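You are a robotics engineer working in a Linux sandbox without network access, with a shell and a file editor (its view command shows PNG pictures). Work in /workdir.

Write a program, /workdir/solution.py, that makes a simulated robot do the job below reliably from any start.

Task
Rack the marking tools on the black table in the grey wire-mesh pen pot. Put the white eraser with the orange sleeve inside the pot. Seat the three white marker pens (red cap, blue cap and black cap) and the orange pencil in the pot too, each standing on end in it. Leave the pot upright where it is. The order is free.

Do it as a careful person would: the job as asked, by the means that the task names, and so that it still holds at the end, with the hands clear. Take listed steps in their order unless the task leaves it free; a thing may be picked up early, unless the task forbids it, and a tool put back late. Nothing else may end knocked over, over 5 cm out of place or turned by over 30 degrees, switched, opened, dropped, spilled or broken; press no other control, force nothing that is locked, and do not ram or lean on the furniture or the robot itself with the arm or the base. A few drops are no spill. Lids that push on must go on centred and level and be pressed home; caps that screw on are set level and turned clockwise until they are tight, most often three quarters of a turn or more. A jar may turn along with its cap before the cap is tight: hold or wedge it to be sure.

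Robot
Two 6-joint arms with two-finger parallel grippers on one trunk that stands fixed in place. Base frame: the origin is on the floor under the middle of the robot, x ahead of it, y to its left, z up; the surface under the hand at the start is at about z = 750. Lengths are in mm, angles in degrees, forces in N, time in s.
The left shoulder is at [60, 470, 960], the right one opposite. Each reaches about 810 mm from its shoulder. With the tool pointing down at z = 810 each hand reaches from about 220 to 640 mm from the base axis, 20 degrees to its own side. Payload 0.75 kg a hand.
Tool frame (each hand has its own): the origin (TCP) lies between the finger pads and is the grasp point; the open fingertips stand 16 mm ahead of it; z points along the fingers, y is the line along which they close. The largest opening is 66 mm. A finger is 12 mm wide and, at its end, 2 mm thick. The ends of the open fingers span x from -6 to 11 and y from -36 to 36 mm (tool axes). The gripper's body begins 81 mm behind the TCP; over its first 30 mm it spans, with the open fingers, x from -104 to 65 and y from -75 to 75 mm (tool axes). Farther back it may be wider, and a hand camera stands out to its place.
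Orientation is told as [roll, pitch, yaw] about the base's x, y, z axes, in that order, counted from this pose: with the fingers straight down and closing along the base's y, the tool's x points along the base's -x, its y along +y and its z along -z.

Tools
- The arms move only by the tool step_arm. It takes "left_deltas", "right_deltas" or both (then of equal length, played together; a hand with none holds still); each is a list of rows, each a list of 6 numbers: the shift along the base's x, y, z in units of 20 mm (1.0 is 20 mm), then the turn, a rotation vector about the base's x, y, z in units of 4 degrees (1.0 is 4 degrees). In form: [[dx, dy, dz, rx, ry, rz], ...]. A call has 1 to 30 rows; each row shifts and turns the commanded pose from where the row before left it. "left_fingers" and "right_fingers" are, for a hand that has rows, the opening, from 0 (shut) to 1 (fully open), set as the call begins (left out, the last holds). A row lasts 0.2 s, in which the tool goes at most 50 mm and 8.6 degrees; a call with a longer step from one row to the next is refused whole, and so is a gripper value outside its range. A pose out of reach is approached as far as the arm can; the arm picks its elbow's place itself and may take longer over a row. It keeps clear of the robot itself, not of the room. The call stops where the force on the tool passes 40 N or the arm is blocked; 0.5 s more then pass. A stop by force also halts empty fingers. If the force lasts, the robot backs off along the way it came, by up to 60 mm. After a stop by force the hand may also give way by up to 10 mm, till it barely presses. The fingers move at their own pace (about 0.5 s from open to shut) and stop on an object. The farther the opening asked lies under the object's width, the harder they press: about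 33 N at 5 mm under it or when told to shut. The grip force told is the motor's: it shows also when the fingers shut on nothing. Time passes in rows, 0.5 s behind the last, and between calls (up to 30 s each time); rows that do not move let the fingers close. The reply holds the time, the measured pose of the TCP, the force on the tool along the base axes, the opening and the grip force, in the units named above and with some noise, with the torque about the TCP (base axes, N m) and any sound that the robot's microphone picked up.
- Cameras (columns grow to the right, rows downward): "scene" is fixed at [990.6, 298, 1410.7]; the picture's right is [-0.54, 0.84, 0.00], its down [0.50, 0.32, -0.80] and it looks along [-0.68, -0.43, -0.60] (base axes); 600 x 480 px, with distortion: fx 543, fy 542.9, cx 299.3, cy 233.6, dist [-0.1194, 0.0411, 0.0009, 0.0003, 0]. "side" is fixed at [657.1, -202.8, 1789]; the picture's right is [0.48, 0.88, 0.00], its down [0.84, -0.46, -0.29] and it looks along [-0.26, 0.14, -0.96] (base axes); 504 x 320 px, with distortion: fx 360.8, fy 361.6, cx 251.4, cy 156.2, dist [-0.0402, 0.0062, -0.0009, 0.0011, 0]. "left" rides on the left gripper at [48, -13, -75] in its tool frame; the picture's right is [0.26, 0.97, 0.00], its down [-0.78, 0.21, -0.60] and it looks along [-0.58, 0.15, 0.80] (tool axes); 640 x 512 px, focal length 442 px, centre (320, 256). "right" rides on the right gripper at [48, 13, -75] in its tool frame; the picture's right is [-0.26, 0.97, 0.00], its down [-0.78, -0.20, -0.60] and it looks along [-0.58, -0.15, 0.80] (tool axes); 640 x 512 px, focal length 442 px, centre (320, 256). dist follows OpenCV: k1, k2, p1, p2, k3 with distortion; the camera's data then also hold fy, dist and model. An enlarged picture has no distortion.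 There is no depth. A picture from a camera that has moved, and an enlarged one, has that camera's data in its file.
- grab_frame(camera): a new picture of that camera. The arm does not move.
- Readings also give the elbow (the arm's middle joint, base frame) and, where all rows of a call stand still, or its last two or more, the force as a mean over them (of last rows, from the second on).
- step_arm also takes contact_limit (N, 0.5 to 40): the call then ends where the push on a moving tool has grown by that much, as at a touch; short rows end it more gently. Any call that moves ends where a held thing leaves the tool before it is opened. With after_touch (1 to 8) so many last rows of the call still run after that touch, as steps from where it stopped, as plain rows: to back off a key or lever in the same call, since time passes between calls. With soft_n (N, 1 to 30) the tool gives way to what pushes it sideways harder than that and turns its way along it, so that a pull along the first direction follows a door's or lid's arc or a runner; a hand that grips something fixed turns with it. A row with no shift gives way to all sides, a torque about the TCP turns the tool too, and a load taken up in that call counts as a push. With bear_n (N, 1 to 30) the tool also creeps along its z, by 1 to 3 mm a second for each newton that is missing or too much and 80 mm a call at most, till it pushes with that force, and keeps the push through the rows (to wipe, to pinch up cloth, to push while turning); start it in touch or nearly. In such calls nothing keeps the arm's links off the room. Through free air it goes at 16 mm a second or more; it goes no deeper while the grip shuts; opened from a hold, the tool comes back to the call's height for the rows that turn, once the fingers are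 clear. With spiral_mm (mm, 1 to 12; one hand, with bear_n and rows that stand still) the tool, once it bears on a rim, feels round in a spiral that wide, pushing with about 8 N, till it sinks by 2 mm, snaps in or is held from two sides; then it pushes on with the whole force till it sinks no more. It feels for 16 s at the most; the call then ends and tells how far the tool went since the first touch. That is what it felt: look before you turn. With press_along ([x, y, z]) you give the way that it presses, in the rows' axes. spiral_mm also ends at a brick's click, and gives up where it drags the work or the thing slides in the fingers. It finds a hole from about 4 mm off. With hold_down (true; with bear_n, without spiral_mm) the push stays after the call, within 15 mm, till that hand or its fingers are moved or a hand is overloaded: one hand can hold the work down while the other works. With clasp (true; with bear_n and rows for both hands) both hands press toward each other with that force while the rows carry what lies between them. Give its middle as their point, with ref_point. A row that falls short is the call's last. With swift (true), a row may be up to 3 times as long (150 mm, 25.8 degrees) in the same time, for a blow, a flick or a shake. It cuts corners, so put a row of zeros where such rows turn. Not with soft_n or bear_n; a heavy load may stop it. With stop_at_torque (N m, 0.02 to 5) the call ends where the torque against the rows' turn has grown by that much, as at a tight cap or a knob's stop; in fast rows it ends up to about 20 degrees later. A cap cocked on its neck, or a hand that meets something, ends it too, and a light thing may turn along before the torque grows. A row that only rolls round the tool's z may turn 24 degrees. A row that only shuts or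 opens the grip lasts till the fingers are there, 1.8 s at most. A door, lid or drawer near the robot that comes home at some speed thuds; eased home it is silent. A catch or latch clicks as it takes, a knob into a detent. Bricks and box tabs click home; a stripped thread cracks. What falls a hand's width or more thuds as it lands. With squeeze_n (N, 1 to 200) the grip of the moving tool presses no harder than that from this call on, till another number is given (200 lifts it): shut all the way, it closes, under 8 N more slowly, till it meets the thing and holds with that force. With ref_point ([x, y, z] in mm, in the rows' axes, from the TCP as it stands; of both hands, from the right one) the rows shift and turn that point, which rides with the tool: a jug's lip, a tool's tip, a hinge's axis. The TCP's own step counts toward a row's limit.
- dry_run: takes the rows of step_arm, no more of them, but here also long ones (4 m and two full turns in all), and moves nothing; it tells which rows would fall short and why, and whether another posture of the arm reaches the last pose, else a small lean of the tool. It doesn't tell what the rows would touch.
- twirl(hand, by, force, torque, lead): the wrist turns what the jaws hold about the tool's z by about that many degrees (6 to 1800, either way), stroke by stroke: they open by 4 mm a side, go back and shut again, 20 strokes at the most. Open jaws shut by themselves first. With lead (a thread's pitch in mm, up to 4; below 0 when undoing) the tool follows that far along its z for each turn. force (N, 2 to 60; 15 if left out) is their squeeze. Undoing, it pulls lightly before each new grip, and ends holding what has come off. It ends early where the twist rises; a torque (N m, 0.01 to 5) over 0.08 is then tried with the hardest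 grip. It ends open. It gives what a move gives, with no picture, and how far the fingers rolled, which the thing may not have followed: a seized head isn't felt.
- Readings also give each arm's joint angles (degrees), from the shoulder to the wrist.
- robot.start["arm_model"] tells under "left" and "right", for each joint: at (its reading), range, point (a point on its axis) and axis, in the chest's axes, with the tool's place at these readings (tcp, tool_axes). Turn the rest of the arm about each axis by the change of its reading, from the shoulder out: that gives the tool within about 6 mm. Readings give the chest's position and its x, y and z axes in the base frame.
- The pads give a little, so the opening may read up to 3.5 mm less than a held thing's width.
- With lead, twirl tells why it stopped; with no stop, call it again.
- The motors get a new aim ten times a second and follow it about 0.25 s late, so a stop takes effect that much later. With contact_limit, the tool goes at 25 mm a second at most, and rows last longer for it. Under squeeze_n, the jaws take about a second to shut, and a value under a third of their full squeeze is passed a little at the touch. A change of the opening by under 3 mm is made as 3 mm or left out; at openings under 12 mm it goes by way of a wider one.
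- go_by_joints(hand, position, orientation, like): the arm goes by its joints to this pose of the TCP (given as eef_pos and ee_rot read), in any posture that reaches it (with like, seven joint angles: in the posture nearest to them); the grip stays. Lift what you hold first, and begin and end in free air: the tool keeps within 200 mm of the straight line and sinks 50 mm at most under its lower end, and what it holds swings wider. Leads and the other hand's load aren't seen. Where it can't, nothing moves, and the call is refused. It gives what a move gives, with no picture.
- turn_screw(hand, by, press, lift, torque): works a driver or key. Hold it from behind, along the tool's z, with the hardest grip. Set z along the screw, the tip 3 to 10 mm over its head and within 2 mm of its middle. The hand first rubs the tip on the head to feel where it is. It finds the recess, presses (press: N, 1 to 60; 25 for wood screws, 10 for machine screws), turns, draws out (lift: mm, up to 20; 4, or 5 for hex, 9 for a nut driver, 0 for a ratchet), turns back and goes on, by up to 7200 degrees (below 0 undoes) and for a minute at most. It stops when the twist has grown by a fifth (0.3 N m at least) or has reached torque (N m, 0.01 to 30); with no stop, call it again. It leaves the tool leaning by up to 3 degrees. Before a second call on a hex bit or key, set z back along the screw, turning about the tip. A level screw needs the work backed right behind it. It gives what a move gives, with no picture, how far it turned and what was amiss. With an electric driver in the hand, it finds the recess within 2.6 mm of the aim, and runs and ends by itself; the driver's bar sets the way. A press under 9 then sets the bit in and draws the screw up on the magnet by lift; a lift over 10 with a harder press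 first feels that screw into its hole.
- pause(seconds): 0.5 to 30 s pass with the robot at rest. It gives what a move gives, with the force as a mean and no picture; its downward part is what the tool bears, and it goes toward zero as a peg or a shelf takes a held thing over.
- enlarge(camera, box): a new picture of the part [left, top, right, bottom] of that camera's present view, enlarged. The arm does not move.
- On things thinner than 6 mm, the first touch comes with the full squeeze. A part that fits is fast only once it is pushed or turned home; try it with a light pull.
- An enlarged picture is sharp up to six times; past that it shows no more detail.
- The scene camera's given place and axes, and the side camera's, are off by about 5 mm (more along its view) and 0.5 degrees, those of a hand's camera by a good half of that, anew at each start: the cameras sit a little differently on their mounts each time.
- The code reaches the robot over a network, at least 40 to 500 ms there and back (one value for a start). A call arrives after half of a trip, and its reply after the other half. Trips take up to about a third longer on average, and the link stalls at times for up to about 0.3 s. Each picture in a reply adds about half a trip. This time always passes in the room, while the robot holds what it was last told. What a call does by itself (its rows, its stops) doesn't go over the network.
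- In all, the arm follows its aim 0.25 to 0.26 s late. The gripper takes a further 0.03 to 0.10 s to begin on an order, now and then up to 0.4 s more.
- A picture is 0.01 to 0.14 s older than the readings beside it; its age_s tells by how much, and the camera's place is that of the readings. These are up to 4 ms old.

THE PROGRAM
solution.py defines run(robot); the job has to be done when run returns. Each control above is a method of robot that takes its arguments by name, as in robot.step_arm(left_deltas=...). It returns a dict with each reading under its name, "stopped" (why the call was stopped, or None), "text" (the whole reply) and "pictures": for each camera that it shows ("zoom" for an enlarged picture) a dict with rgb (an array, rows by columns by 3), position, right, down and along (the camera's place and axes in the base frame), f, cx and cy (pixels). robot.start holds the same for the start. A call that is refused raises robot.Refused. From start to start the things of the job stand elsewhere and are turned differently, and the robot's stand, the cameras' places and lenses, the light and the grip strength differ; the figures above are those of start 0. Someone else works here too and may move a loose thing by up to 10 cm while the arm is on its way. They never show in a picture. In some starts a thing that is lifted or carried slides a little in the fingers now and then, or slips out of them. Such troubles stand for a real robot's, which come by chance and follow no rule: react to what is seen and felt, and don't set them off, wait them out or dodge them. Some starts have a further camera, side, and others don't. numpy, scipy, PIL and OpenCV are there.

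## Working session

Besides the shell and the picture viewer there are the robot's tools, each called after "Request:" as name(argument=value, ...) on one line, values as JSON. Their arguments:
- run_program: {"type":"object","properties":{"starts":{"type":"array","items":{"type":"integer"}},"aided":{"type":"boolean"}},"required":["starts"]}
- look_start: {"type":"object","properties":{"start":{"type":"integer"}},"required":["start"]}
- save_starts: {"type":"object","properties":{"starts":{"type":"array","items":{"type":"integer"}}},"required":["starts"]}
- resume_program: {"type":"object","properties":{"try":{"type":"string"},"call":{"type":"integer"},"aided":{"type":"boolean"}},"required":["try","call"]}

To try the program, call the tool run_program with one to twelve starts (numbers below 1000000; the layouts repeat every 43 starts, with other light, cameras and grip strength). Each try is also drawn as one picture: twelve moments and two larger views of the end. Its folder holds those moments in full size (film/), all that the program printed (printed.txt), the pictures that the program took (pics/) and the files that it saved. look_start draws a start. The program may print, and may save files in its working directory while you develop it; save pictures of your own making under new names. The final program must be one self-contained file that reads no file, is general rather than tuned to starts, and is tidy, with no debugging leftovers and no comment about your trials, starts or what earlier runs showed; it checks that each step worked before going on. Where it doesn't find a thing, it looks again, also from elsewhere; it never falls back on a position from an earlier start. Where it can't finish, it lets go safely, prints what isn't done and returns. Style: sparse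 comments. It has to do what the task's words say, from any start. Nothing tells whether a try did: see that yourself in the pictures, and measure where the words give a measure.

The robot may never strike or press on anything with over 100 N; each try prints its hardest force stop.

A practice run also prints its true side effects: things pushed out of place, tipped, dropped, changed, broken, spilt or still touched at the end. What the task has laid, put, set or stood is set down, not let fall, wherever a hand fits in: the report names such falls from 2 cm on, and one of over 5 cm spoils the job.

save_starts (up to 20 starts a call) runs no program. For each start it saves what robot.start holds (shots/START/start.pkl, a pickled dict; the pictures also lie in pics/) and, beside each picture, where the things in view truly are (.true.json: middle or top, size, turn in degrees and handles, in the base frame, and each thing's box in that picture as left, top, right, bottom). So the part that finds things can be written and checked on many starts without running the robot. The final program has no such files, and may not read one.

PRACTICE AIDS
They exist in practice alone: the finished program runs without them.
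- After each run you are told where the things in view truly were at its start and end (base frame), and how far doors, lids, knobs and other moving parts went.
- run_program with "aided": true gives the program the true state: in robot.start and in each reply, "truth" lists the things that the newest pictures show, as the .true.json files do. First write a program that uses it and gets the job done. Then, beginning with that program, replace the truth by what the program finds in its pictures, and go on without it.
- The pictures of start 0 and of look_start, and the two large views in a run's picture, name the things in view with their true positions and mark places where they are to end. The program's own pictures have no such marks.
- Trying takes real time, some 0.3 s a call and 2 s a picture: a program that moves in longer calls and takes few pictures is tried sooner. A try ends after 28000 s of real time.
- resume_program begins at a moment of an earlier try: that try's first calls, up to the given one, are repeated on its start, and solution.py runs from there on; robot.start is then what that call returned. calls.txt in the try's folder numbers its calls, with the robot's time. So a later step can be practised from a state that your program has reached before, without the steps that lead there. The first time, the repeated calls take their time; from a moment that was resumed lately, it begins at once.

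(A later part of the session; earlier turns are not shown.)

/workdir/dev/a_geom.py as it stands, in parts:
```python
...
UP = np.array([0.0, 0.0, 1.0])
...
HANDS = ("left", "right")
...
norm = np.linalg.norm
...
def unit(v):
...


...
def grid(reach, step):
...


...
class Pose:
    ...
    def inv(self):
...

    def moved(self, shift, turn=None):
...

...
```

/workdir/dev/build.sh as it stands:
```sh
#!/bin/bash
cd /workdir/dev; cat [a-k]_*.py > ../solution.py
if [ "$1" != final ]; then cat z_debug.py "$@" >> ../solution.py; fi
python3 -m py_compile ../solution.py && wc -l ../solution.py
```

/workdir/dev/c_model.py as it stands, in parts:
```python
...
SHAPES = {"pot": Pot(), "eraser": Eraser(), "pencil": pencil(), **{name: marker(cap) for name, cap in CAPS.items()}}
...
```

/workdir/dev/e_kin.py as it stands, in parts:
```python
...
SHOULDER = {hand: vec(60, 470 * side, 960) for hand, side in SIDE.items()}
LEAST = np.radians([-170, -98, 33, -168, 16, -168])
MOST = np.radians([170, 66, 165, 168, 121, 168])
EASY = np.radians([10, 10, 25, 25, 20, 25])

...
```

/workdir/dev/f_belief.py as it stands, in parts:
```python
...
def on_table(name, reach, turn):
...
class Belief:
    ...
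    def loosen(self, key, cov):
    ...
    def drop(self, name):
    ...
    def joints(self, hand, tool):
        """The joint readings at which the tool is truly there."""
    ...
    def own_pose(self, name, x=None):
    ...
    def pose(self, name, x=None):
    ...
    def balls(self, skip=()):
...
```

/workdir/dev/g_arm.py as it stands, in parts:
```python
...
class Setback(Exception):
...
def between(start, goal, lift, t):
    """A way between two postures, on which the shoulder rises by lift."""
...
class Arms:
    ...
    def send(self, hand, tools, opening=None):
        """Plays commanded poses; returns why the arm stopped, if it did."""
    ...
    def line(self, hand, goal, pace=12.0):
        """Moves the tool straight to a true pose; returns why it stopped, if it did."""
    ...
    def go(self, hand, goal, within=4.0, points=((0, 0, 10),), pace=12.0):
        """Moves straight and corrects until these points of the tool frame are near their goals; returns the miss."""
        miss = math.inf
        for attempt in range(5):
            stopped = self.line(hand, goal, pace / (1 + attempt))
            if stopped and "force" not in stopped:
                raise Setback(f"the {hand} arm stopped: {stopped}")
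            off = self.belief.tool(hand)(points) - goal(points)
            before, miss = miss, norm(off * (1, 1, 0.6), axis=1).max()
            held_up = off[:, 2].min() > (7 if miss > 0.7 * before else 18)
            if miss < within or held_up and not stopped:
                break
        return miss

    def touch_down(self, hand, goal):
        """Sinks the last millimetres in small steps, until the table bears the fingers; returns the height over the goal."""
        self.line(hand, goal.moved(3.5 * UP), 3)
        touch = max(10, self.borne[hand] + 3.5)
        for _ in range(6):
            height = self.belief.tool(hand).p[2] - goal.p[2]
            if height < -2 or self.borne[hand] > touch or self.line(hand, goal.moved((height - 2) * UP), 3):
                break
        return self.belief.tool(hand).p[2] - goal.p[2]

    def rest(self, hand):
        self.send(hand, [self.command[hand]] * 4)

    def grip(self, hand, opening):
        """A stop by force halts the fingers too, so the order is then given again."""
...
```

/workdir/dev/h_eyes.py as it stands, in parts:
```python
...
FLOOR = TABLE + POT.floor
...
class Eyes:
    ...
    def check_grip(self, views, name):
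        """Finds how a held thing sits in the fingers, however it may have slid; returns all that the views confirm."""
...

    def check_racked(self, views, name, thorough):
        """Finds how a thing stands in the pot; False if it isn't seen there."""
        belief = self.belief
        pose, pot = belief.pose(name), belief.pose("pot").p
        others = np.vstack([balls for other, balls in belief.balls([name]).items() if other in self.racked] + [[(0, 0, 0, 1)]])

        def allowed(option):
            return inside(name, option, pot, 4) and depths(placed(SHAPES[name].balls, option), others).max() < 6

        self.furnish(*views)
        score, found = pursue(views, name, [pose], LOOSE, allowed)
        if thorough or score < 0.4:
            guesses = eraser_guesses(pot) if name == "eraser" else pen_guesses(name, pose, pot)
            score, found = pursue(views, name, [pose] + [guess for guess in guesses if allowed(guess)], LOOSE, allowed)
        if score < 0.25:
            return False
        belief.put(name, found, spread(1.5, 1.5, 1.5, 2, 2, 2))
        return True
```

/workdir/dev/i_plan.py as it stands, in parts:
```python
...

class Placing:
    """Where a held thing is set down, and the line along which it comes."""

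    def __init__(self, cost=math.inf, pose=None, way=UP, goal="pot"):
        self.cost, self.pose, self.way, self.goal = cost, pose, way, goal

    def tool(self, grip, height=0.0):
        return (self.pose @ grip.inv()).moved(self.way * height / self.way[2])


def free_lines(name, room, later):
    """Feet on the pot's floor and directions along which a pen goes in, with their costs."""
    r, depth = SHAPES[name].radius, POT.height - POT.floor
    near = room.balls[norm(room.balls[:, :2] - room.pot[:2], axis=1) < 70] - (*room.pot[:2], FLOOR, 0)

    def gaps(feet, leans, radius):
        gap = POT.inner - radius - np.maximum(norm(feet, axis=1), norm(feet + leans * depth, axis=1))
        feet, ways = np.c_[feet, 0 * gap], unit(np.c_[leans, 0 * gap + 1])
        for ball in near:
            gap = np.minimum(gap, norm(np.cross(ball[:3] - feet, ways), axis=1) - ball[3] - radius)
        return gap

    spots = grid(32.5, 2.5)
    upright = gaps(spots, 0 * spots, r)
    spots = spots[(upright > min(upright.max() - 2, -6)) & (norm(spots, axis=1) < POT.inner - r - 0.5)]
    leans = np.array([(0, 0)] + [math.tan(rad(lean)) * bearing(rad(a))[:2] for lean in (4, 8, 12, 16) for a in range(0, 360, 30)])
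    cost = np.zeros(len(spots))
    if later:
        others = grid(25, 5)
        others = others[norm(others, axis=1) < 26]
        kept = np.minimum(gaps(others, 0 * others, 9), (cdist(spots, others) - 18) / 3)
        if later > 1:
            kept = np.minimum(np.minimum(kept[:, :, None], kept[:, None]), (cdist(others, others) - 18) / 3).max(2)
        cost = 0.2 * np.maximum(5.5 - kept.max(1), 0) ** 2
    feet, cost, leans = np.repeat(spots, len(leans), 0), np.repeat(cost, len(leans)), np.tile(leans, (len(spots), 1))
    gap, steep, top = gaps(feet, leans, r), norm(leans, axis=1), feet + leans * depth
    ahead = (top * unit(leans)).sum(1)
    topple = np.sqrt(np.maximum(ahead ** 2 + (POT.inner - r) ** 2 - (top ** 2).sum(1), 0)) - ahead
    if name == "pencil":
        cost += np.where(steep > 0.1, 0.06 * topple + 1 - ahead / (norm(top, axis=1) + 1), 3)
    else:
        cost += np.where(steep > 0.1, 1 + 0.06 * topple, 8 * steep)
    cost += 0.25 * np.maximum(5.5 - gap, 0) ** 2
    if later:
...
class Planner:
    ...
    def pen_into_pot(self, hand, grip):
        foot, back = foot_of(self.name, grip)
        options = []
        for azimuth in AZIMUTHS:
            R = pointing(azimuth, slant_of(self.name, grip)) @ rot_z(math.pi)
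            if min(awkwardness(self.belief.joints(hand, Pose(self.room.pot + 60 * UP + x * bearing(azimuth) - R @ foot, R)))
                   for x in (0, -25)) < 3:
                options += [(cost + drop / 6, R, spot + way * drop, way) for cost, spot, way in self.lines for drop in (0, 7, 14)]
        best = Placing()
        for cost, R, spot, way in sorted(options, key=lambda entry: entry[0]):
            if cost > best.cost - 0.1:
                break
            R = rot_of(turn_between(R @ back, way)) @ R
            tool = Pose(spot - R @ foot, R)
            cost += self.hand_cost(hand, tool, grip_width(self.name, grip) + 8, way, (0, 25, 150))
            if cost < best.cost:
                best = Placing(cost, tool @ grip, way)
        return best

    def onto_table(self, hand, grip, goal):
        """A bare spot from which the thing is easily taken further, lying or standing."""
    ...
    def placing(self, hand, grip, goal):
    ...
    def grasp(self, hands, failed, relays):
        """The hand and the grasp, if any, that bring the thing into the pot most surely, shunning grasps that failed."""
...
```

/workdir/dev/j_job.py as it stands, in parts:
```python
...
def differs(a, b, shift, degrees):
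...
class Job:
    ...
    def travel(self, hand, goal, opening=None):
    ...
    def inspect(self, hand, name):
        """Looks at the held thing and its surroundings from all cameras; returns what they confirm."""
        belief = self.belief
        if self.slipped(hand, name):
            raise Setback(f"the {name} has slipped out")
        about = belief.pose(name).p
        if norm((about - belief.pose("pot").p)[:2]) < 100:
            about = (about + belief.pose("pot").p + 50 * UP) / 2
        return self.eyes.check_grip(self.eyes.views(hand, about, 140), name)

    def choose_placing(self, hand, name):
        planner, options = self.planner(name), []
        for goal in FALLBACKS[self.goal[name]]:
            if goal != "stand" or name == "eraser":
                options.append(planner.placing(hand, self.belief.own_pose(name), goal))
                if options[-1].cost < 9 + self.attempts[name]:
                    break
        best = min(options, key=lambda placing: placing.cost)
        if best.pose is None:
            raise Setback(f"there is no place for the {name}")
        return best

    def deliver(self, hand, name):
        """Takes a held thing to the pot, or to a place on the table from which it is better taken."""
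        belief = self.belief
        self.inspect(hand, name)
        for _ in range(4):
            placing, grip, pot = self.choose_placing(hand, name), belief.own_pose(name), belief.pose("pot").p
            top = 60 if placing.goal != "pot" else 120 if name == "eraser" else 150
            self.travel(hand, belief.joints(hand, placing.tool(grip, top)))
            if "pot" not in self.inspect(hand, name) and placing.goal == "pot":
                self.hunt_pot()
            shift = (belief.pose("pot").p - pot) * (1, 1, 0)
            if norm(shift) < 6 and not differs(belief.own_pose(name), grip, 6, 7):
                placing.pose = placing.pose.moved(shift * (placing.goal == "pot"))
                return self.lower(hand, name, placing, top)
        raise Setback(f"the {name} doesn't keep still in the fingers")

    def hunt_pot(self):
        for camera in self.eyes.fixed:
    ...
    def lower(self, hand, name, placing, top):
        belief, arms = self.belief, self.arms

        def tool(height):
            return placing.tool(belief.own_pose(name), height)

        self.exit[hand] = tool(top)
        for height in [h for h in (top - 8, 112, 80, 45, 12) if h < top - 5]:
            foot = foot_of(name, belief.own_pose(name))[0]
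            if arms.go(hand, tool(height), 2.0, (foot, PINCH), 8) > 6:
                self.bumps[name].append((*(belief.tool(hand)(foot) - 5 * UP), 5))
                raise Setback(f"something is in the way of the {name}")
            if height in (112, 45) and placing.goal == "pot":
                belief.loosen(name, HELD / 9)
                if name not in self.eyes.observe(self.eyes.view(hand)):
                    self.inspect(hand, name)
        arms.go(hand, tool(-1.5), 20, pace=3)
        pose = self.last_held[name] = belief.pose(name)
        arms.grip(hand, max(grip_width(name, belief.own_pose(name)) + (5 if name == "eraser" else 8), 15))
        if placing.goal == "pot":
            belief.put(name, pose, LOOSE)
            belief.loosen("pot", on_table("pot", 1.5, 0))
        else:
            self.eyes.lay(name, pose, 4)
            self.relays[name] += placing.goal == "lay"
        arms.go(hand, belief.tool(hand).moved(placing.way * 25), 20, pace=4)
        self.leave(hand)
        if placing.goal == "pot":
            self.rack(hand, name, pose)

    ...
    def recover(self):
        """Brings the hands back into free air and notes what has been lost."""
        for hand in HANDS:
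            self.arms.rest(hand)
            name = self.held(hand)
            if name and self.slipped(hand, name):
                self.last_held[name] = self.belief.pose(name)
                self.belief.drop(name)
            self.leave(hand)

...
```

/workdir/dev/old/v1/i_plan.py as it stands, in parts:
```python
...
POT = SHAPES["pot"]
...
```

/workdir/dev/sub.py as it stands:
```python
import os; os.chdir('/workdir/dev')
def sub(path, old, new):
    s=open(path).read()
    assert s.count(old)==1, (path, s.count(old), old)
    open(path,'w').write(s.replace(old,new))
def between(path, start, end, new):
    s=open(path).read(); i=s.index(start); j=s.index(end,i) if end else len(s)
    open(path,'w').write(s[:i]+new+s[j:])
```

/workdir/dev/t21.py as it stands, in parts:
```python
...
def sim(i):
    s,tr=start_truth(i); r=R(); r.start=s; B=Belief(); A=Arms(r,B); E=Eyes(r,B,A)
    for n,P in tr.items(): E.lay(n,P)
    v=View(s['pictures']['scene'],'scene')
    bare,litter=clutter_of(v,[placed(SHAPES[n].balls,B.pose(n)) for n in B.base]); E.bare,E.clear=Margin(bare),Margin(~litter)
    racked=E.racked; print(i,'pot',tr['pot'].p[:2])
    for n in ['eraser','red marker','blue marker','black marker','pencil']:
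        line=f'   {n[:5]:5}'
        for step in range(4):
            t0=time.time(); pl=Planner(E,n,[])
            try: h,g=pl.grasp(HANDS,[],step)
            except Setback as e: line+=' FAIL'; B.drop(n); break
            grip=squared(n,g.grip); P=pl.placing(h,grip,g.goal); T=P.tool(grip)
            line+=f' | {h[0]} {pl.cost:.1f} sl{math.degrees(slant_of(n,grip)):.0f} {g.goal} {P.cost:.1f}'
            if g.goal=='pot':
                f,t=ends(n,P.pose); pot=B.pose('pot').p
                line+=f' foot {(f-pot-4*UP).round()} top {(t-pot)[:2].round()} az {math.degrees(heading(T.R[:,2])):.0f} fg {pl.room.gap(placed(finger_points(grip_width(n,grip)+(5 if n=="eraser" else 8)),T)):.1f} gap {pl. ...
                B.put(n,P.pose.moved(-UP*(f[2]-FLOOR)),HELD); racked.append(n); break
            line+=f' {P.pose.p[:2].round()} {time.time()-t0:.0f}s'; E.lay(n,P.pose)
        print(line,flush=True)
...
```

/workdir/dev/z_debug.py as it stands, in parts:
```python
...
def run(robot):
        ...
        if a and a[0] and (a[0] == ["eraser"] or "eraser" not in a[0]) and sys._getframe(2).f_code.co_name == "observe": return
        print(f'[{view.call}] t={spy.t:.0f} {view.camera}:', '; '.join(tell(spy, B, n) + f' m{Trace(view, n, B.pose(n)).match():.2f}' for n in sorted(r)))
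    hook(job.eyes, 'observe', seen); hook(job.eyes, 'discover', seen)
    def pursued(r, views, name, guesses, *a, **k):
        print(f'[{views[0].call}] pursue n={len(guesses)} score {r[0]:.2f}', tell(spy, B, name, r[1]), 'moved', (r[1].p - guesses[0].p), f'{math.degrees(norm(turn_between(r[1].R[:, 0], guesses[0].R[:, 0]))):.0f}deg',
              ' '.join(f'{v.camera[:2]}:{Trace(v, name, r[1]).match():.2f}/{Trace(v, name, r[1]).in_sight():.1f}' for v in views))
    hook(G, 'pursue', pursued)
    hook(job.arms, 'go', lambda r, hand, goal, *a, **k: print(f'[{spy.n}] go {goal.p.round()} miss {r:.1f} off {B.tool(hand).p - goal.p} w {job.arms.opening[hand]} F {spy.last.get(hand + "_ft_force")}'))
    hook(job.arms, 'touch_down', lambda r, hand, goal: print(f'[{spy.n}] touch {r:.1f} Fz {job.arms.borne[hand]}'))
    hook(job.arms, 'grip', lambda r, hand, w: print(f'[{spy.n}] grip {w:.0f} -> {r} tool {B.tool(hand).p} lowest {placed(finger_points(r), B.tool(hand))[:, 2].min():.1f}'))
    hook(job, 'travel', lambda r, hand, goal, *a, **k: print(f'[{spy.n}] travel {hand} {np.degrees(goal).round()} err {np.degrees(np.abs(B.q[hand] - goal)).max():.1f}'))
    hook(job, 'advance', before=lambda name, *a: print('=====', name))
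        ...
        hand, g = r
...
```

```bash
cd /workdir/dev && python3 - <<'E'
from sub import *
sub('e_kin.py', "[-170, -98, 33, -168, 16, -168]", "[-170, -98, 39, -168, 16, -168]")
sub('e_kin.py', "EASY = np.radians([10, 10, 25, 25, 20, 25])", "EASY = np.radians([10, 10, 20, 25, 20, 25])")
between('g_arm.py', "            held_up = off", "        return miss", '''            high = off[:, 2].min()
            held_up = high > 4 and self.borne[hand] > 15 or high > 7 and attempt > 1 and miss > 0.7 * before
            if miss < within or held_up and not stopped:
                break
''')
between('g_arm.py', "        self.line(hand, goal.moved(3.5 * UP), 3)", "    def rest(", '''        self.line(hand, goal.moved(3.5 * UP), 3)
        touch = max(10, self.borne[hand] + 3.5)
        for _ in range(6):
            height, before = self.belief.tool(hand).p[2] - goal.p[2], self.command[hand]
            if height < -2 or self.line(hand, goal.moved((height - 2) * UP), 3):
                break
            if self.borne[hand] > touch:
                self.send(hand, [before])
                break

''')
sub('g_arm.py', "until the table bears the fingers; returns the height over the goal.", "until the table bears the fingers, and then eases off.")
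sub('z_debug.py', "touch {r:.1f} Fz", "touch {B.tool(hand).p[2] - goal.p[2]:.1f} Fz")

between('i_plan.py', "class Placing:", "    spots = grid(32.5, 2.5)", '''class Placing:
    """Where a held thing is set down, the line along which it comes, and how far it keeps aside while it passes the rim."""

    def __init__(self, cost=math.inf, pose=None, way=UP, goal="pot", aside=0 * UP):
        self.cost, self.pose, self.way, self.goal, self.aside = cost, pose, way, goal, aside

    def tool(self, grip, height=0.0):
        return (self.pose @ grip.inv()).moved(self.way * height / self.way[2] + self.aside * (height > 60))


def line_gaps(room, feet, leans, radius):
    """The room about pens that stand at these places from the pot's middle, with these slopes."""
    near = room.balls[norm(room.balls[:, :2] - room.pot[:2], axis=1) < 70] - (*room.pot[:2], FLOOR, 0)
    gap = POT.inner - radius - np.maximum(norm(feet, axis=1), norm(feet + leans * (POT.height - POT.floor), axis=1))
    feet, ways = np.c_[feet, 0 * gap], unit(np.c_[leans + 0 * feet, 0 * gap + 1])
    for ball in near:
        gap = np.minimum(gap, norm(np.cross(ball[:3] - feet, ways), axis=1) - ball[3] - radius)
    return gap


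def free_lines(name, room, later):
    """Feet on the pot's floor and directions along which a pen goes in, with their costs."""
    r, depth = SHAPES[name].radius, POT.height - POT.floor
''')
sub('i_plan.py', "upright = gaps(spots, 0 * spots, r)", "upright = line_gaps(room, spots, 0, r)")
sub('i_plan.py', "np.minimum(gaps(others, 0 * others, 9),", "np.minimum(line_gaps(room, others, 0, 9),")
sub('i_plan.py', "gap, steep, top = gaps(feet, leans, r),", "gap, steep, top = line_gaps(room, feet, leans, r),")
sub('i_plan.py', '''                best = Placing(cost, tool @ grip, way)
        return best

    def onto_table''', '''                shifts = grid(8, 1)
                gaps = line_gaps(self.room, (spot - self.room.pot)[:2] + shifts, way[:2] / way[2], SHAPES[self.name].radius)
                aside = shifts[np.argmax(np.minimum(gaps, 11) - 0.1 * norm(shifts, axis=1))]
                best = Placing(cost, tool @ grip, way, aside=np.r_[aside, 0])
        return best

    def onto_table''')
sub('h_eyes.py', "def check_racked(self, views, name, thorough):", "def check_racked(self, views, name, thorough=False, enough=0.25):")
sub('h_eyes.py', "        if score < 0.25:\n            return False", "        if score < enough:\n            return False")
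between('j_job.py', "        about = belief.pose(name).p\n", "    def choose_placing", '''        about, pot = belief.pose(name).p, belief.pose("pot").p
        over_pot = norm((about - pot)[:2]) < 100
        if over_pot:
            belief.loosen("pot", on_table("pot", 0.7, 0))
        views = self.eyes.views(hand, (about + pot + 50 * UP) / 2 if over_pot else about, 140)
        seen = self.eyes.check_grip(views, name)
        for other in self.racked if over_pot else ():
            self.eyes.check_racked(views, other, enough=0.42)
        return seen

''')
between('j_job.py', "            top = 60 if placing.goal", "        raise Setback(f\"the {name} doesn't keep still", '''            top = 60 if placing.goal != "pot" else 120 if name == "eraser" else 150
            contents = {other: belief.pose(other) for other in self.racked}
            self.travel(hand, belief.joints(hand, placing.tool(grip, top)))
            if "pot" not in self.inspect(hand, name) and placing.goal == "pot":
                self.hunt_pot()
            shift = (belief.pose("pot").p - pot) * (1, 1, 0)
            stirred = any(differs(belief.pose(other), pose.moved(shift), 5, 8) for other, pose in contents.items())
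            if norm(shift) < 6 and not stirred and not differs(belief.own_pose(name), grip, 6, 7):
                placing.pose = placing.pose.moved(shift * (placing.goal == "pot"))
                return self.lower(hand, name, placing, top)
''')
sub('j_job.py', "doesn't keep still in the fingers", "or the pot doesn't keep still")
sub('j_job.py', "(top - 8, 112, 80, 45, 12)", "(top - 8, 110, 82, 45, 12)")
sub('j_job.py', "if height in (112, 45) and", "if height in (110, 45) and")
sub('j_job.py', '''        """Brings the hands back into free air and notes what has been lost."""
''', '''        """Brings the hands back into free air and notes what has been lost."""
        self.belief.loosen("pot", on_table("pot", 2.5, 0))
''')
sub('t21.py', "            try: h,g=pl.grasp(HANDS,[],step)\n            except Setback as e: line+=' FAIL'; B.drop(n); break", "            h,g=pl.grasp(HANDS,[],step)\n            if not g: line+=' FAIL'; B.drop(n); break")
E
(python3 t21.py $(seq 0 2 29) > /tmp/o0 & python3 t21.py $(seq 1 2 29) > /tmp/o1; wait); cat /tmp/o0 /tmp/o1 | grep -c FAIL; cat /tmp/o0 /tmp/o1 | sed -E 's/foot.*az/az/' | awk '/ pot \[/{h=$0;next} {n=split($0,a,"|"); bad=0; for(i=2;i<=n;i++){split(a[i],b," "); if(b[2]+0>3)bad=1}; if(bad||/FAIL/)print h, $0}' | cut -c1-220
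```

```text
0
14 pot [500.  35.]    erase | r 3.2 sl-102 lay 3.2 [ 510. -210.] 4s | r 3.9 sl48 stand 3.9 [ 510. -210.] 8s | r 3.9 sl-31 pot 3.9 az 45 fg 4.1 gap 4.5 0s
14 pot [500.  35.]    red m | l 3.3 sl66 lay 0.3 [570. 180.] 0s | l 0.0 sl50 pot 0.0 az -75 fg 19.7 gap 6.1 0s
20 pot [581. 128.]    erase | l 4.1 sl55 stand 2.6 [510.  30.] 2s | l 2.3 sl-23 pot 2.2 az -30 fg 2.2 gap 4.5 1s
22 pot [455.  41.]    erase | r 4.9 sl55 stand 3.2 [ 480. -300.] 10s | r 3.0 sl-23 pot 3.0 az 45 fg 2.2 gap 4.5 0s
22 pot [455.  41.]    penci | l 4.4 sl66 pot 1.2 az -29 fg 6.9 gap 5.8 1s
1 pot [450. 112.]    erase | r 3.7 sl48 stand 3.7 [450. -60.] 11s | l 3.3 sl-31 pot 3.3 az -90 fg 4.1 gap 4.4 1s
3 pot [569. 245.]    penci | l 3.5 sl90 lay 1.0 [450.  30.] 1s | l 0.0 sl50 pot 0.0 az -90 fg 10.8 gap 5.7 0s
7 pot [532. 161.]    penci | l 3.5 sl50 pot 0.5 az -90 fg 3.2 gap 5.7 1s
9 pot [499. 266.]    black | l 3.2 sl66 pot 0.0 az -90 fg 7.6 gap 6.5 0s
13 pot [456. 128.]    red m | l 3.2 sl66 pot 0.0 az -120 fg 17.9 gap 4.5 0s
13 pot [456. 128.]    black | r 3.5 sl58 pot 3.3 az 16 fg 1.6 gap 5.1 1s
15 pot [493.  43.]    erase | r 4.6 sl48 stand 4.1 [ 540. -240.] 14s | r 4.0 sl-31 pot 4.0 az 45 fg 4.1 gap 4.5 0s
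17 pot [630. 172.]    erase | l 3.7 sl-102 lay 1.3 [510.  90.] 0s | l 2.8 sl48 stand 2.8 [510.  90.] 2s | l 2.8 sl-23 pot 2.8 az -30 fg 2.2 gap 4.4 1s
25 pot [573.  90.]    erase | l 3.6 sl48 stand 3.6 [390. -60.] 4s | l 3.3 sl-31 pot 3.3 az -30 fg 4.1 gap 4.4 1s
25 pot [573.  90.]    penci | l 3.3 sl43 pot 0.0 az -90 fg 10.8 gap 5.7 0s
```

```bash
cd /workdir/dev && ./build.sh && wc -l *.py ../solution.py | tail -60 && ls ../runs | tail -20
```

```text
2169 ../solution.py
    97 a_geom.py
    85 b_view.py
   256 c_model.py
   252 d_search.py
    71 dv.py
    75 e_kin.py
   129 f_belief.py
   142 g_arm.py
   285 h_eyes.py
   361 i_plan.py
   387 j_job.py
    27 kin.py
     3 load.py
    22 meas.py
    18 meas2.py
    12 mont.py
    28 p1.py
    21 p2.py
    30 p3.py
    23 p4.py
    35 p5.py
    46 probe_lib.py
     8 sub.py
     9 t1.py
    12 t10.py
     8 t11.py
    24 t12.py
    10 t13.py
     8 t14.py
    21 t15.py
    10 t16.py
    33 t17.py
     9 t18.py
    25 t19.py
    25 t2.py
    16 t20.py
    23 t21.py
     8 t22.py
     7 t23.py
    10 t24.py
    10 t25.py
    17 t26.py
    10 t27.py
    16 t28.py
     4 t29.py
    29 t3.py
     7 t30.py
    11 t31.py
    10 t32.py
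    26 t4.py
    22 t5.py
    15 t6.py
    13 t7.py
    23 t8.py
    22 t9.py
    17 x1.py
   100 z_debug.py
  2169 ../solution.py
  5192 total
010_start0
010_start19
011_start0
011_start1
011_start2
011_start3
011_start4
011_start5
011_start6
011_start7
012_start0
012_start1
012_start10
012_start11
012_start12
012_start13
012_start14
012_start15
012_start8
012_start9
```

```bash
cd /workdir/dev && cat j_job.py
```

```text
# ---------------------------------------------------------------- the job

ORDER = ["eraser", "red marker", "blue marker", "black marker", "pencil"]
ATTEMPTS = 14
FALLBACKS = {"pot": ("pot", "stand", "lay"), "stand": ("stand", "lay"), "lay": ("lay", "stand")}


def differs(a, b, shift, degrees):
    d = a.minus(b)
    return norm(d[:3]) > shift or norm(d[3:]) > rad(degrees)


def nearer_hand(point):
    return min(HANDS, key=lambda hand: norm(SHOULDER[hand] - point))


class Job:
    def __init__(self, robot):
        self.robot, self.belief = robot, Belief()
        self.arms = Arms(robot, self.belief)
        self.eyes = Eyes(robot, self.belief, self.arms)
        self.racked, self.unconfirmed, self.last_held = self.eyes.racked, set(), {}
        self.calibrated, self.exit, self.goal = set(), {}, {}
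        self.failed, self.bumps = ({name: [] for name in TOOLS} for _ in range(2))
        self.relays, self.attempts, self.put_off = (dict.fromkeys(TOOLS, 0) for _ in range(3))

    def held(self, hand):
        return next((name for name, holder in self.belief.holder.items() if holder == hand), None)

    def slipped(self, hand, name):
        return self.arms.opening[hand] < 0.45 * grip_width(name, self.belief.own_pose(name))

    def planner(self, name):
        return Planner(self.eyes, name, self.bumps[name])

    def travel(self, hand, goal, opening=None):
        if goal is None:
            raise Setback(f"the {hand} arm can't get there")
        arms, name = self.arms, self.held(hand)
        carried = placed(SHAPES[name].balls, self.belief.own_pose(name)) if name else None
        for slowness in (1, 1.5, 2.5, 4):
            lift = route(self.belief, hand, goal, Room(self.belief, [name]), carried)
            stopped = arms.swing(hand, goal, lift, slowness, opening)
            if not stopped or "force" not in stopped:
                break
        if stopped:
            raise Setback(f"the {hand} arm stopped: {stopped}")
        if hand in arms.adrift:
            self.attempt(arms.jump, hand, solve(hand, arms.command[hand]))

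    def park(self, *hands):
        for hand in hands:
            if np.abs(self.belief.q[hand] - PARKED[hand]).max() > rad(6):
                self.travel(hand, PARKED[hand])

    def look_at(self, hand, target, azimuth, tilt, distance, **wishes):
        q = viewpoint(self.belief, hand, target, azimuth, rad(tilt), distance, **wishes)
        self.travel(hand, q, FULL_OPENING)

    def use(self, hand):
        """Clears the other arm away; the first time, looks from several sides to learn how this one truly stands."""
        belief = self.belief
        self.park(*(other for other in HANDS if other != hand))
        if hand in self.calibrated or "pot" not in belief.base:
            return
        handy = SHOULDER[hand] + vec(330, -200 * SIDE[hand], 0)
        near = sorted((name for name in belief.base if name not in self.racked), key=lambda name: norm(belief.pose(name).p - handy))
        target = np.mean([belief.pose(name).p for name in near[:2] + ["pot"]], 0)
        outward = heading(target - SHOULDER[hand])
        for turn, tilt, distance, rolled in ((0, 10, 380, False), (60, 20, 300, False), (-60, 20, 300, False),
                                             (-50, 40, 330, True), (50, 40, 330, True)):
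            q = viewpoint(belief, hand, target, outward + rad(turn), rad(tilt), distance, rolled)
            if q is not None:
                self.travel(hand, q)
                self.eyes.observe(self.eyes.view(hand))
        self.calibrated.add(hand)

    def missing(self):
        return [name for name in SHAPES if name not in self.belief.base]

    def survey(self):
        self.park(*HANDS)
        view = self.eyes.view("scene")
        if self.belief.base:
            self.eyes.observe(view)
        if self.missing():
            self.eyes.discover(view, self.missing())
        self.eyes.map_table(view)

    def sweep(self, name):
        """Searches the table closer up: with the fixed cameras, then with those of the empty hands."""
        belief, eyes = self.belief, self.eyes
        spots = [vec(x, y, TABLE) for y in (0, 230, -230, 440, -440) for x in (330, 520, 700)]
        for camera in sorted(eyes.fixed, reverse=True):
            for spot in spots:
                view = name not in belief.base and eyes.view(camera, spot, 190)
                if view:
                    eyes.discover(view, self.missing(), spot, 130, 2)
        for spot in sorted(spots, key=lambda spot: spot[1] < 0):
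            hand = "left" if spot[1] >= 0 else "right"
            if name not in belief.base and not self.held(hand):
                self.use(hand)
                self.look_at(hand, spot, heading(spot - SHOULDER[hand]), 10, 380)
                eyes.discover(eyes.view(hand), self.missing(), spot, 220, 4)

    def find(self, name):
        """Looks for a thing on the table and, if it left the fingers near the pot, in there."""
        belief = self.belief
        self.survey()
        last = self.last_held.get(name)
        if name not in belief.base and last and norm((last.p - belief.pose("pot").p)[:2]) < 200:
            hand = nearer_hand(belief.pose("pot").p)
            self.use(hand)
            self.rack(hand, name, last)
        if name not in belief.base:
            self.sweep(name)
        if name not in belief.base and last and inside(name, last, belief.pose("pot").p, 6):
            belief.put(name, last, LOOSE)
            self.racked.append(name)
            self.unconfirmed.add(name)
        if name not in belief.base:
            self.eyes.ruled_out[name].clear()
            for other in TOOLS if name == "pot" else [name]:
                self.attempts[other] += ATTEMPTS // 4
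            raise Setback(f"the {name} can't be found")

    def look_over(self, hand, name, azimuth):
        """Makes sure from above where a thing lies."""
        belief, eyes = self.belief, self.eyes
        self.use(hand)
        for turn, distance in ((0, 240), (60, 320)):
            pose = belief.pose(name)
            self.look_at(hand, pose.p, azimuth + rad(turn), 10, distance, watched=pose(SHAPES[name].balls[::2, :3]))
            if name in eyes.observe(eyes.view(hand), hunt=name):
                eyes.sightings[name].append(belief.pose(name).p)
                return
        eyes.lose(name)
        raise Setback(f"the {name} isn't where it was")

    def approach(self, name):
        """Chooses a hand and a grasp that still fit after a near look."""
        for _ in range(4):
            planned = self.belief.pose(name)
            hand, grasp = self.planner(name).grasp(HANDS, self.failed[name], self.relays[name])
            hand = hand or nearer_hand(planned.p)
            self.look_over(hand, name, heading(-grasp.tool(planned).R[:, 0] if grasp else planned.p - SHOULDER[hand]))
            if not differs(self.belief.pose(name), planned, 7, 6):
                if grasp:
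                    return hand, grasp
                self.put_off[name] += 1
                raise Setback(f"there is no way to take the {name} now")
        raise Setback(f"the {name} keeps moving")

    def pick(self, hand, grasp):
        belief, arms, name = self.belief, self.arms, grasp.name
        planned = belief.pose(name)

        def tool(height):
            return grasp.tool(belief.pose(name)).moved(height * UP)

        self.travel(hand, belief.joints(hand, tool(60)), grasp.opening)
        self.exit[hand] = tool(60)
        self.failed[name].append(tool(0))
        for height, within in ((60, 6), (18, 2.5)):
            arms.go(hand, tool(height), within)
            seen = self.eyes.confirm(hand, name)
            if not seen or differs(belief.pose(name), planned, 10, 10):
                if not seen:
                    self.eyes.lose(name)
                raise Setback(f"the {name} isn't where it was")
        arms.go(hand, tool(10), 2.0, pace=5)
        if on_end(planned):
            arms.go(hand, tool(0), 2.5, pace=3)
        else:
            arms.touch_down(hand, tool(0))
        if belief.tool(hand).p[2] > tool(5).p[2]:
            raise Setback(f"the fingers don't get down beside the {name}")
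        if not -5 < arms.grip(hand, 0) - grasp.width < 5:
            arms.grip(hand, max(grasp.opening, arms.opening[hand] + 8))
            if sum(norm(other.p - planned.p) < 90 for other in self.failed[name]) >= 3:
                self.failed[name].clear()
                self.eyes.sightings[name].clear()
                self.eyes.lose(name)
            raise Setback(f"the fingers missed the {name}")
        belief.put(name, squared(name, grasp.grip), HELD, hand)
        self.goal[name] = grasp.goal
        self.failed[name].pop()
        arms.go(hand, belief.tool(hand).moved(20 * UP), 20, pace=5)
        self.leave(hand)

    def leave(self, hand):
        """Goes back up the way the hand came down."""
        if hand in self.exit:
            self.arms.go(hand, self.exit[hand], 15, pace=8)
            del self.exit[hand]

    def inspect(self, hand, name):
        """Looks at the held thing and its surroundings from all cameras; returns what they confirm."""
        belief = self.belief
        if self.slipped(hand, name):
            raise Setback(f"the {name} has slipped out")
        about, pot = belief.pose(name).p, belief.pose("pot").p
        over_pot = norm((about - pot)[:2]) < 100
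        if over_pot:
            belief.loosen("pot", on_table("pot", 0.7, 0))
        views = self.eyes.views(hand, (about + pot + 50 * UP) / 2 if over_pot else about, 140)
        seen = self.eyes.check_grip(views, name)
        for other in self.racked if over_pot else ():
            self.eyes.check_racked(views, other, enough=0.42)
        return seen

    def choose_placing(self, hand, name):
        planner, options = self.planner(name), []
        for goal in FALLBACKS[self.goal[name]]:
            if goal != "stand" or name == "eraser":
                options.append(planner.placing(hand, self.belief.own_pose(name), goal))
                if options[-1].cost < 9 + self.attempts[name]:
                    break
        best = min(options, key=lambda placing: placing.cost)
        if best.pose is None:
            raise Setback(f"there is no place for the {name}")
        return best

    def deliver(self, hand, name):
        """Takes a held thing to the pot, or to a place on the table from which it is better taken."""
        belief = self.belief
        self.inspect(hand, name)
        for _ in range(4):
            placing, grip, pot = self.choose_placing(hand, name), belief.own_pose(name), belief.pose("pot").p
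            top = 60 if placing.goal != "pot" else 120 if name == "eraser" else 150
            contents = {other: belief.pose(other) for other in self.racked}
            self.travel(hand, belief.joints(hand, placing.tool(grip, top)))
            if "pot" not in self.inspect(hand, name) and placing.goal == "pot":
                self.hunt_pot()
            shift = (belief.pose("pot").p - pot) * (1, 1, 0)
            stirred = any(differs(belief.pose(other), pose.moved(shift), 5, 8) for other, pose in contents.items())
            if norm(shift) < 6 and not stirred and not differs(belief.own_pose(name), grip, 6, 7):
                placing.pose = placing.pose.moved(shift * (placing.goal == "pot"))
                return self.lower(hand, name, placing, top)
        raise Setback(f"the {name} or the pot doesn't keep still")

    def hunt_pot(self):
        for camera in self.eyes.fixed:
            view = self.eyes.view(camera, self.belief.pose("pot").p + 50 * UP, 220)
            if view and self.eyes.observe(view, ["pot"], "pot"):
                return
        self.park(*HANDS)
        if not self.eyes.observe(self.eyes.view("scene"), ["pot"], "pot"):
            self.eyes.discover(self.eyes.view("scene"), ["pot"])
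        raise Setback("the pot wasn't to be seen under the hand")

    def lower(self, hand, name, placing, top):
        belief, arms = self.belief, self.arms

        def tool(height):
            return placing.tool(belief.own_pose(name), height)

        self.exit[hand] = tool(top)
        for height in [h for h in (top - 8, 110, 82, 45, 12) if h < top - 5]:
            foot = foot_of(name, belief.own_pose(name))[0]
            if arms.go(hand, tool(height), 2.0, (foot, PINCH), 8) > 6:
                self.bumps[name].append((*(belief.tool(hand)(foot) - 5 * UP), 5))
                raise Setback(f"something is in the way of the {name}")
            if height in (110, 45) and placing.goal == "pot":
                belief.loosen(name, HELD / 9)
                if name not in self.eyes.observe(self.eyes.view(hand)):
                    self.inspect(hand, name)
        arms.go(hand, tool(-1.5), 20, pace=3)
        pose = self.last_held[name] = belief.pose(name)
        arms.grip(hand, max(grip_width(name, belief.own_pose(name)) + (5 if name == "eraser" else 8), 15))
        if placing.goal == "pot":
            belief.put(name, pose, LOOSE)
            belief.loosen("pot", on_table("pot", 1.5, 0))
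        else:
            self.eyes.lay(name, pose, 4)
            self.relays[name] += placing.goal == "lay"
        arms.go(hand, belief.tool(hand).moved(placing.way * 25), 20, pace=4)
        self.leave(hand)
        if placing.goal == "pot":
            self.rack(hand, name, pose)

    def rack(self, hand, name, pose):
        """Looks into the pot, notes how everything in it stands, and counts this thing as racked if it is there."""
        belief, eyes, seen = self.belief, self.eyes, set()
        belief.put(name, pose, LOOSE)
        self.racked.append(name)
        try:
            for turn in (0, 70, -70):
                middle = belief.pose("pot").p + 70 * UP
                self.look_at(hand, middle, heading(middle - SHOULDER[hand]) + rad(turn), 15, 260)
                views = eyes.views(hand, middle, 100)
                for view in views:
                    eyes.observe(view, ["pot"])
                seen |= {other for other in self.racked if other not in seen and eyes.check_racked(views, other, other == name)}
                self.unconfirmed -= seen
                if name in seen:
                    break
        finally:
            if name not in seen:
                belief.drop(self.racked.pop())

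    def recover(self):
        """Brings the hands back into free air and notes what has been lost."""
        self.belief.loosen("pot", on_table("pot", 2.5, 0))
        for hand in HANDS:
            self.arms.rest(hand)
            name = self.held(hand)
            if name and self.slipped(hand, name):
                self.last_held[name] = self.belief.pose(name)
                self.belief.drop(name)
            self.leave(hand)

    def let_go(self, hand, name):
        """Lays down a thing that can't be racked."""
        self.goal[name] = "lay"
        for _ in range(2):
            if self.held(hand) and not self.attempt(self.deliver, hand, name):
                self.attempt(self.recover)
        if self.held(hand):
            tool = self.exit[hand] = self.belief.tool(hand)
            lowest = placed(np.vstack([finger_points(20), placed(SHAPES[name].balls, self.belief.own_pose(name))]), tool)
            self.attempt(self.arms.go, hand, tool.moved(UP * (TABLE - (lowest[:, 2] - lowest[:, 3]).min())), 20)
            self.arms.grip(hand, self.arms.opening[hand] + 10)
            self.belief.drop(name)
            self.leave(hand)

    def advance(self, name):
        """One pick and one placing that bring a thing nearer to the pot."""
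        for needed in ("pot", name):
            if needed not in self.belief.base:
                self.find(needed)
        if name not in self.racked:
            if not self.belief.holder[name]:
                self.pick(*self.approach(name))
            self.deliver(self.belief.holder[name], name)

    def begin(self):
        for hand in HANDS:
            self.attempt(self.arms.jump, hand, PARKED[hand])
        self.survey()
        for camera in self.eyes.fixed:
            view = self.eyes.view(camera)
            if camera == "side":
                self.eyes.observe(view, [name for name in TOOLS if name in self.belief.base])
            self.eyes.remember(view)

    def take_stock(self):
        """With the hands clear, makes sure that nothing counted as racked lies on the table."""
        self.park(*HANDS)
        for name in self.eyes.strays(self.eyes.view("scene")):
            self.racked.remove(name)
            self.belief.drop(name)

    def attempt(self, step, *arguments):
        try:
            step(*arguments)
        except (Setback, self.robot.Refused) as trouble:
            print(trouble)
            return False
        return True

    def next_thing(self):
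        left = [name for name in ORDER if name not in self.racked and self.attempts[name] < ATTEMPTS]
        return min(left, key=lambda name: (not self.belief.holder.get(name), self.put_off[name]), default=None)

    def run(self):
        self.attempt(self.begin)
        while self.next_thing():
            name = self.next_thing()
            self.attempts[name] += 1
            if not self.attempt(self.advance, name):
                self.attempt(self.recover)
            if self.belief.holder.get(name) and self.attempts[name] >= ATTEMPTS:
                self.attempt(self.let_go, self.belief.holder[name], name)
            if not self.next_thing():
                self.attempt(self.take_stock)
        for name in ORDER:
            if name not in self.racked:
                print(f"Not done: the {name} isn't in the pot.")
            elif name in self.unconfirmed:
                print(f"The {name} was let go in the pot, but couldn't be seen there.")


def run(robot):
    Job(robot).run()
```

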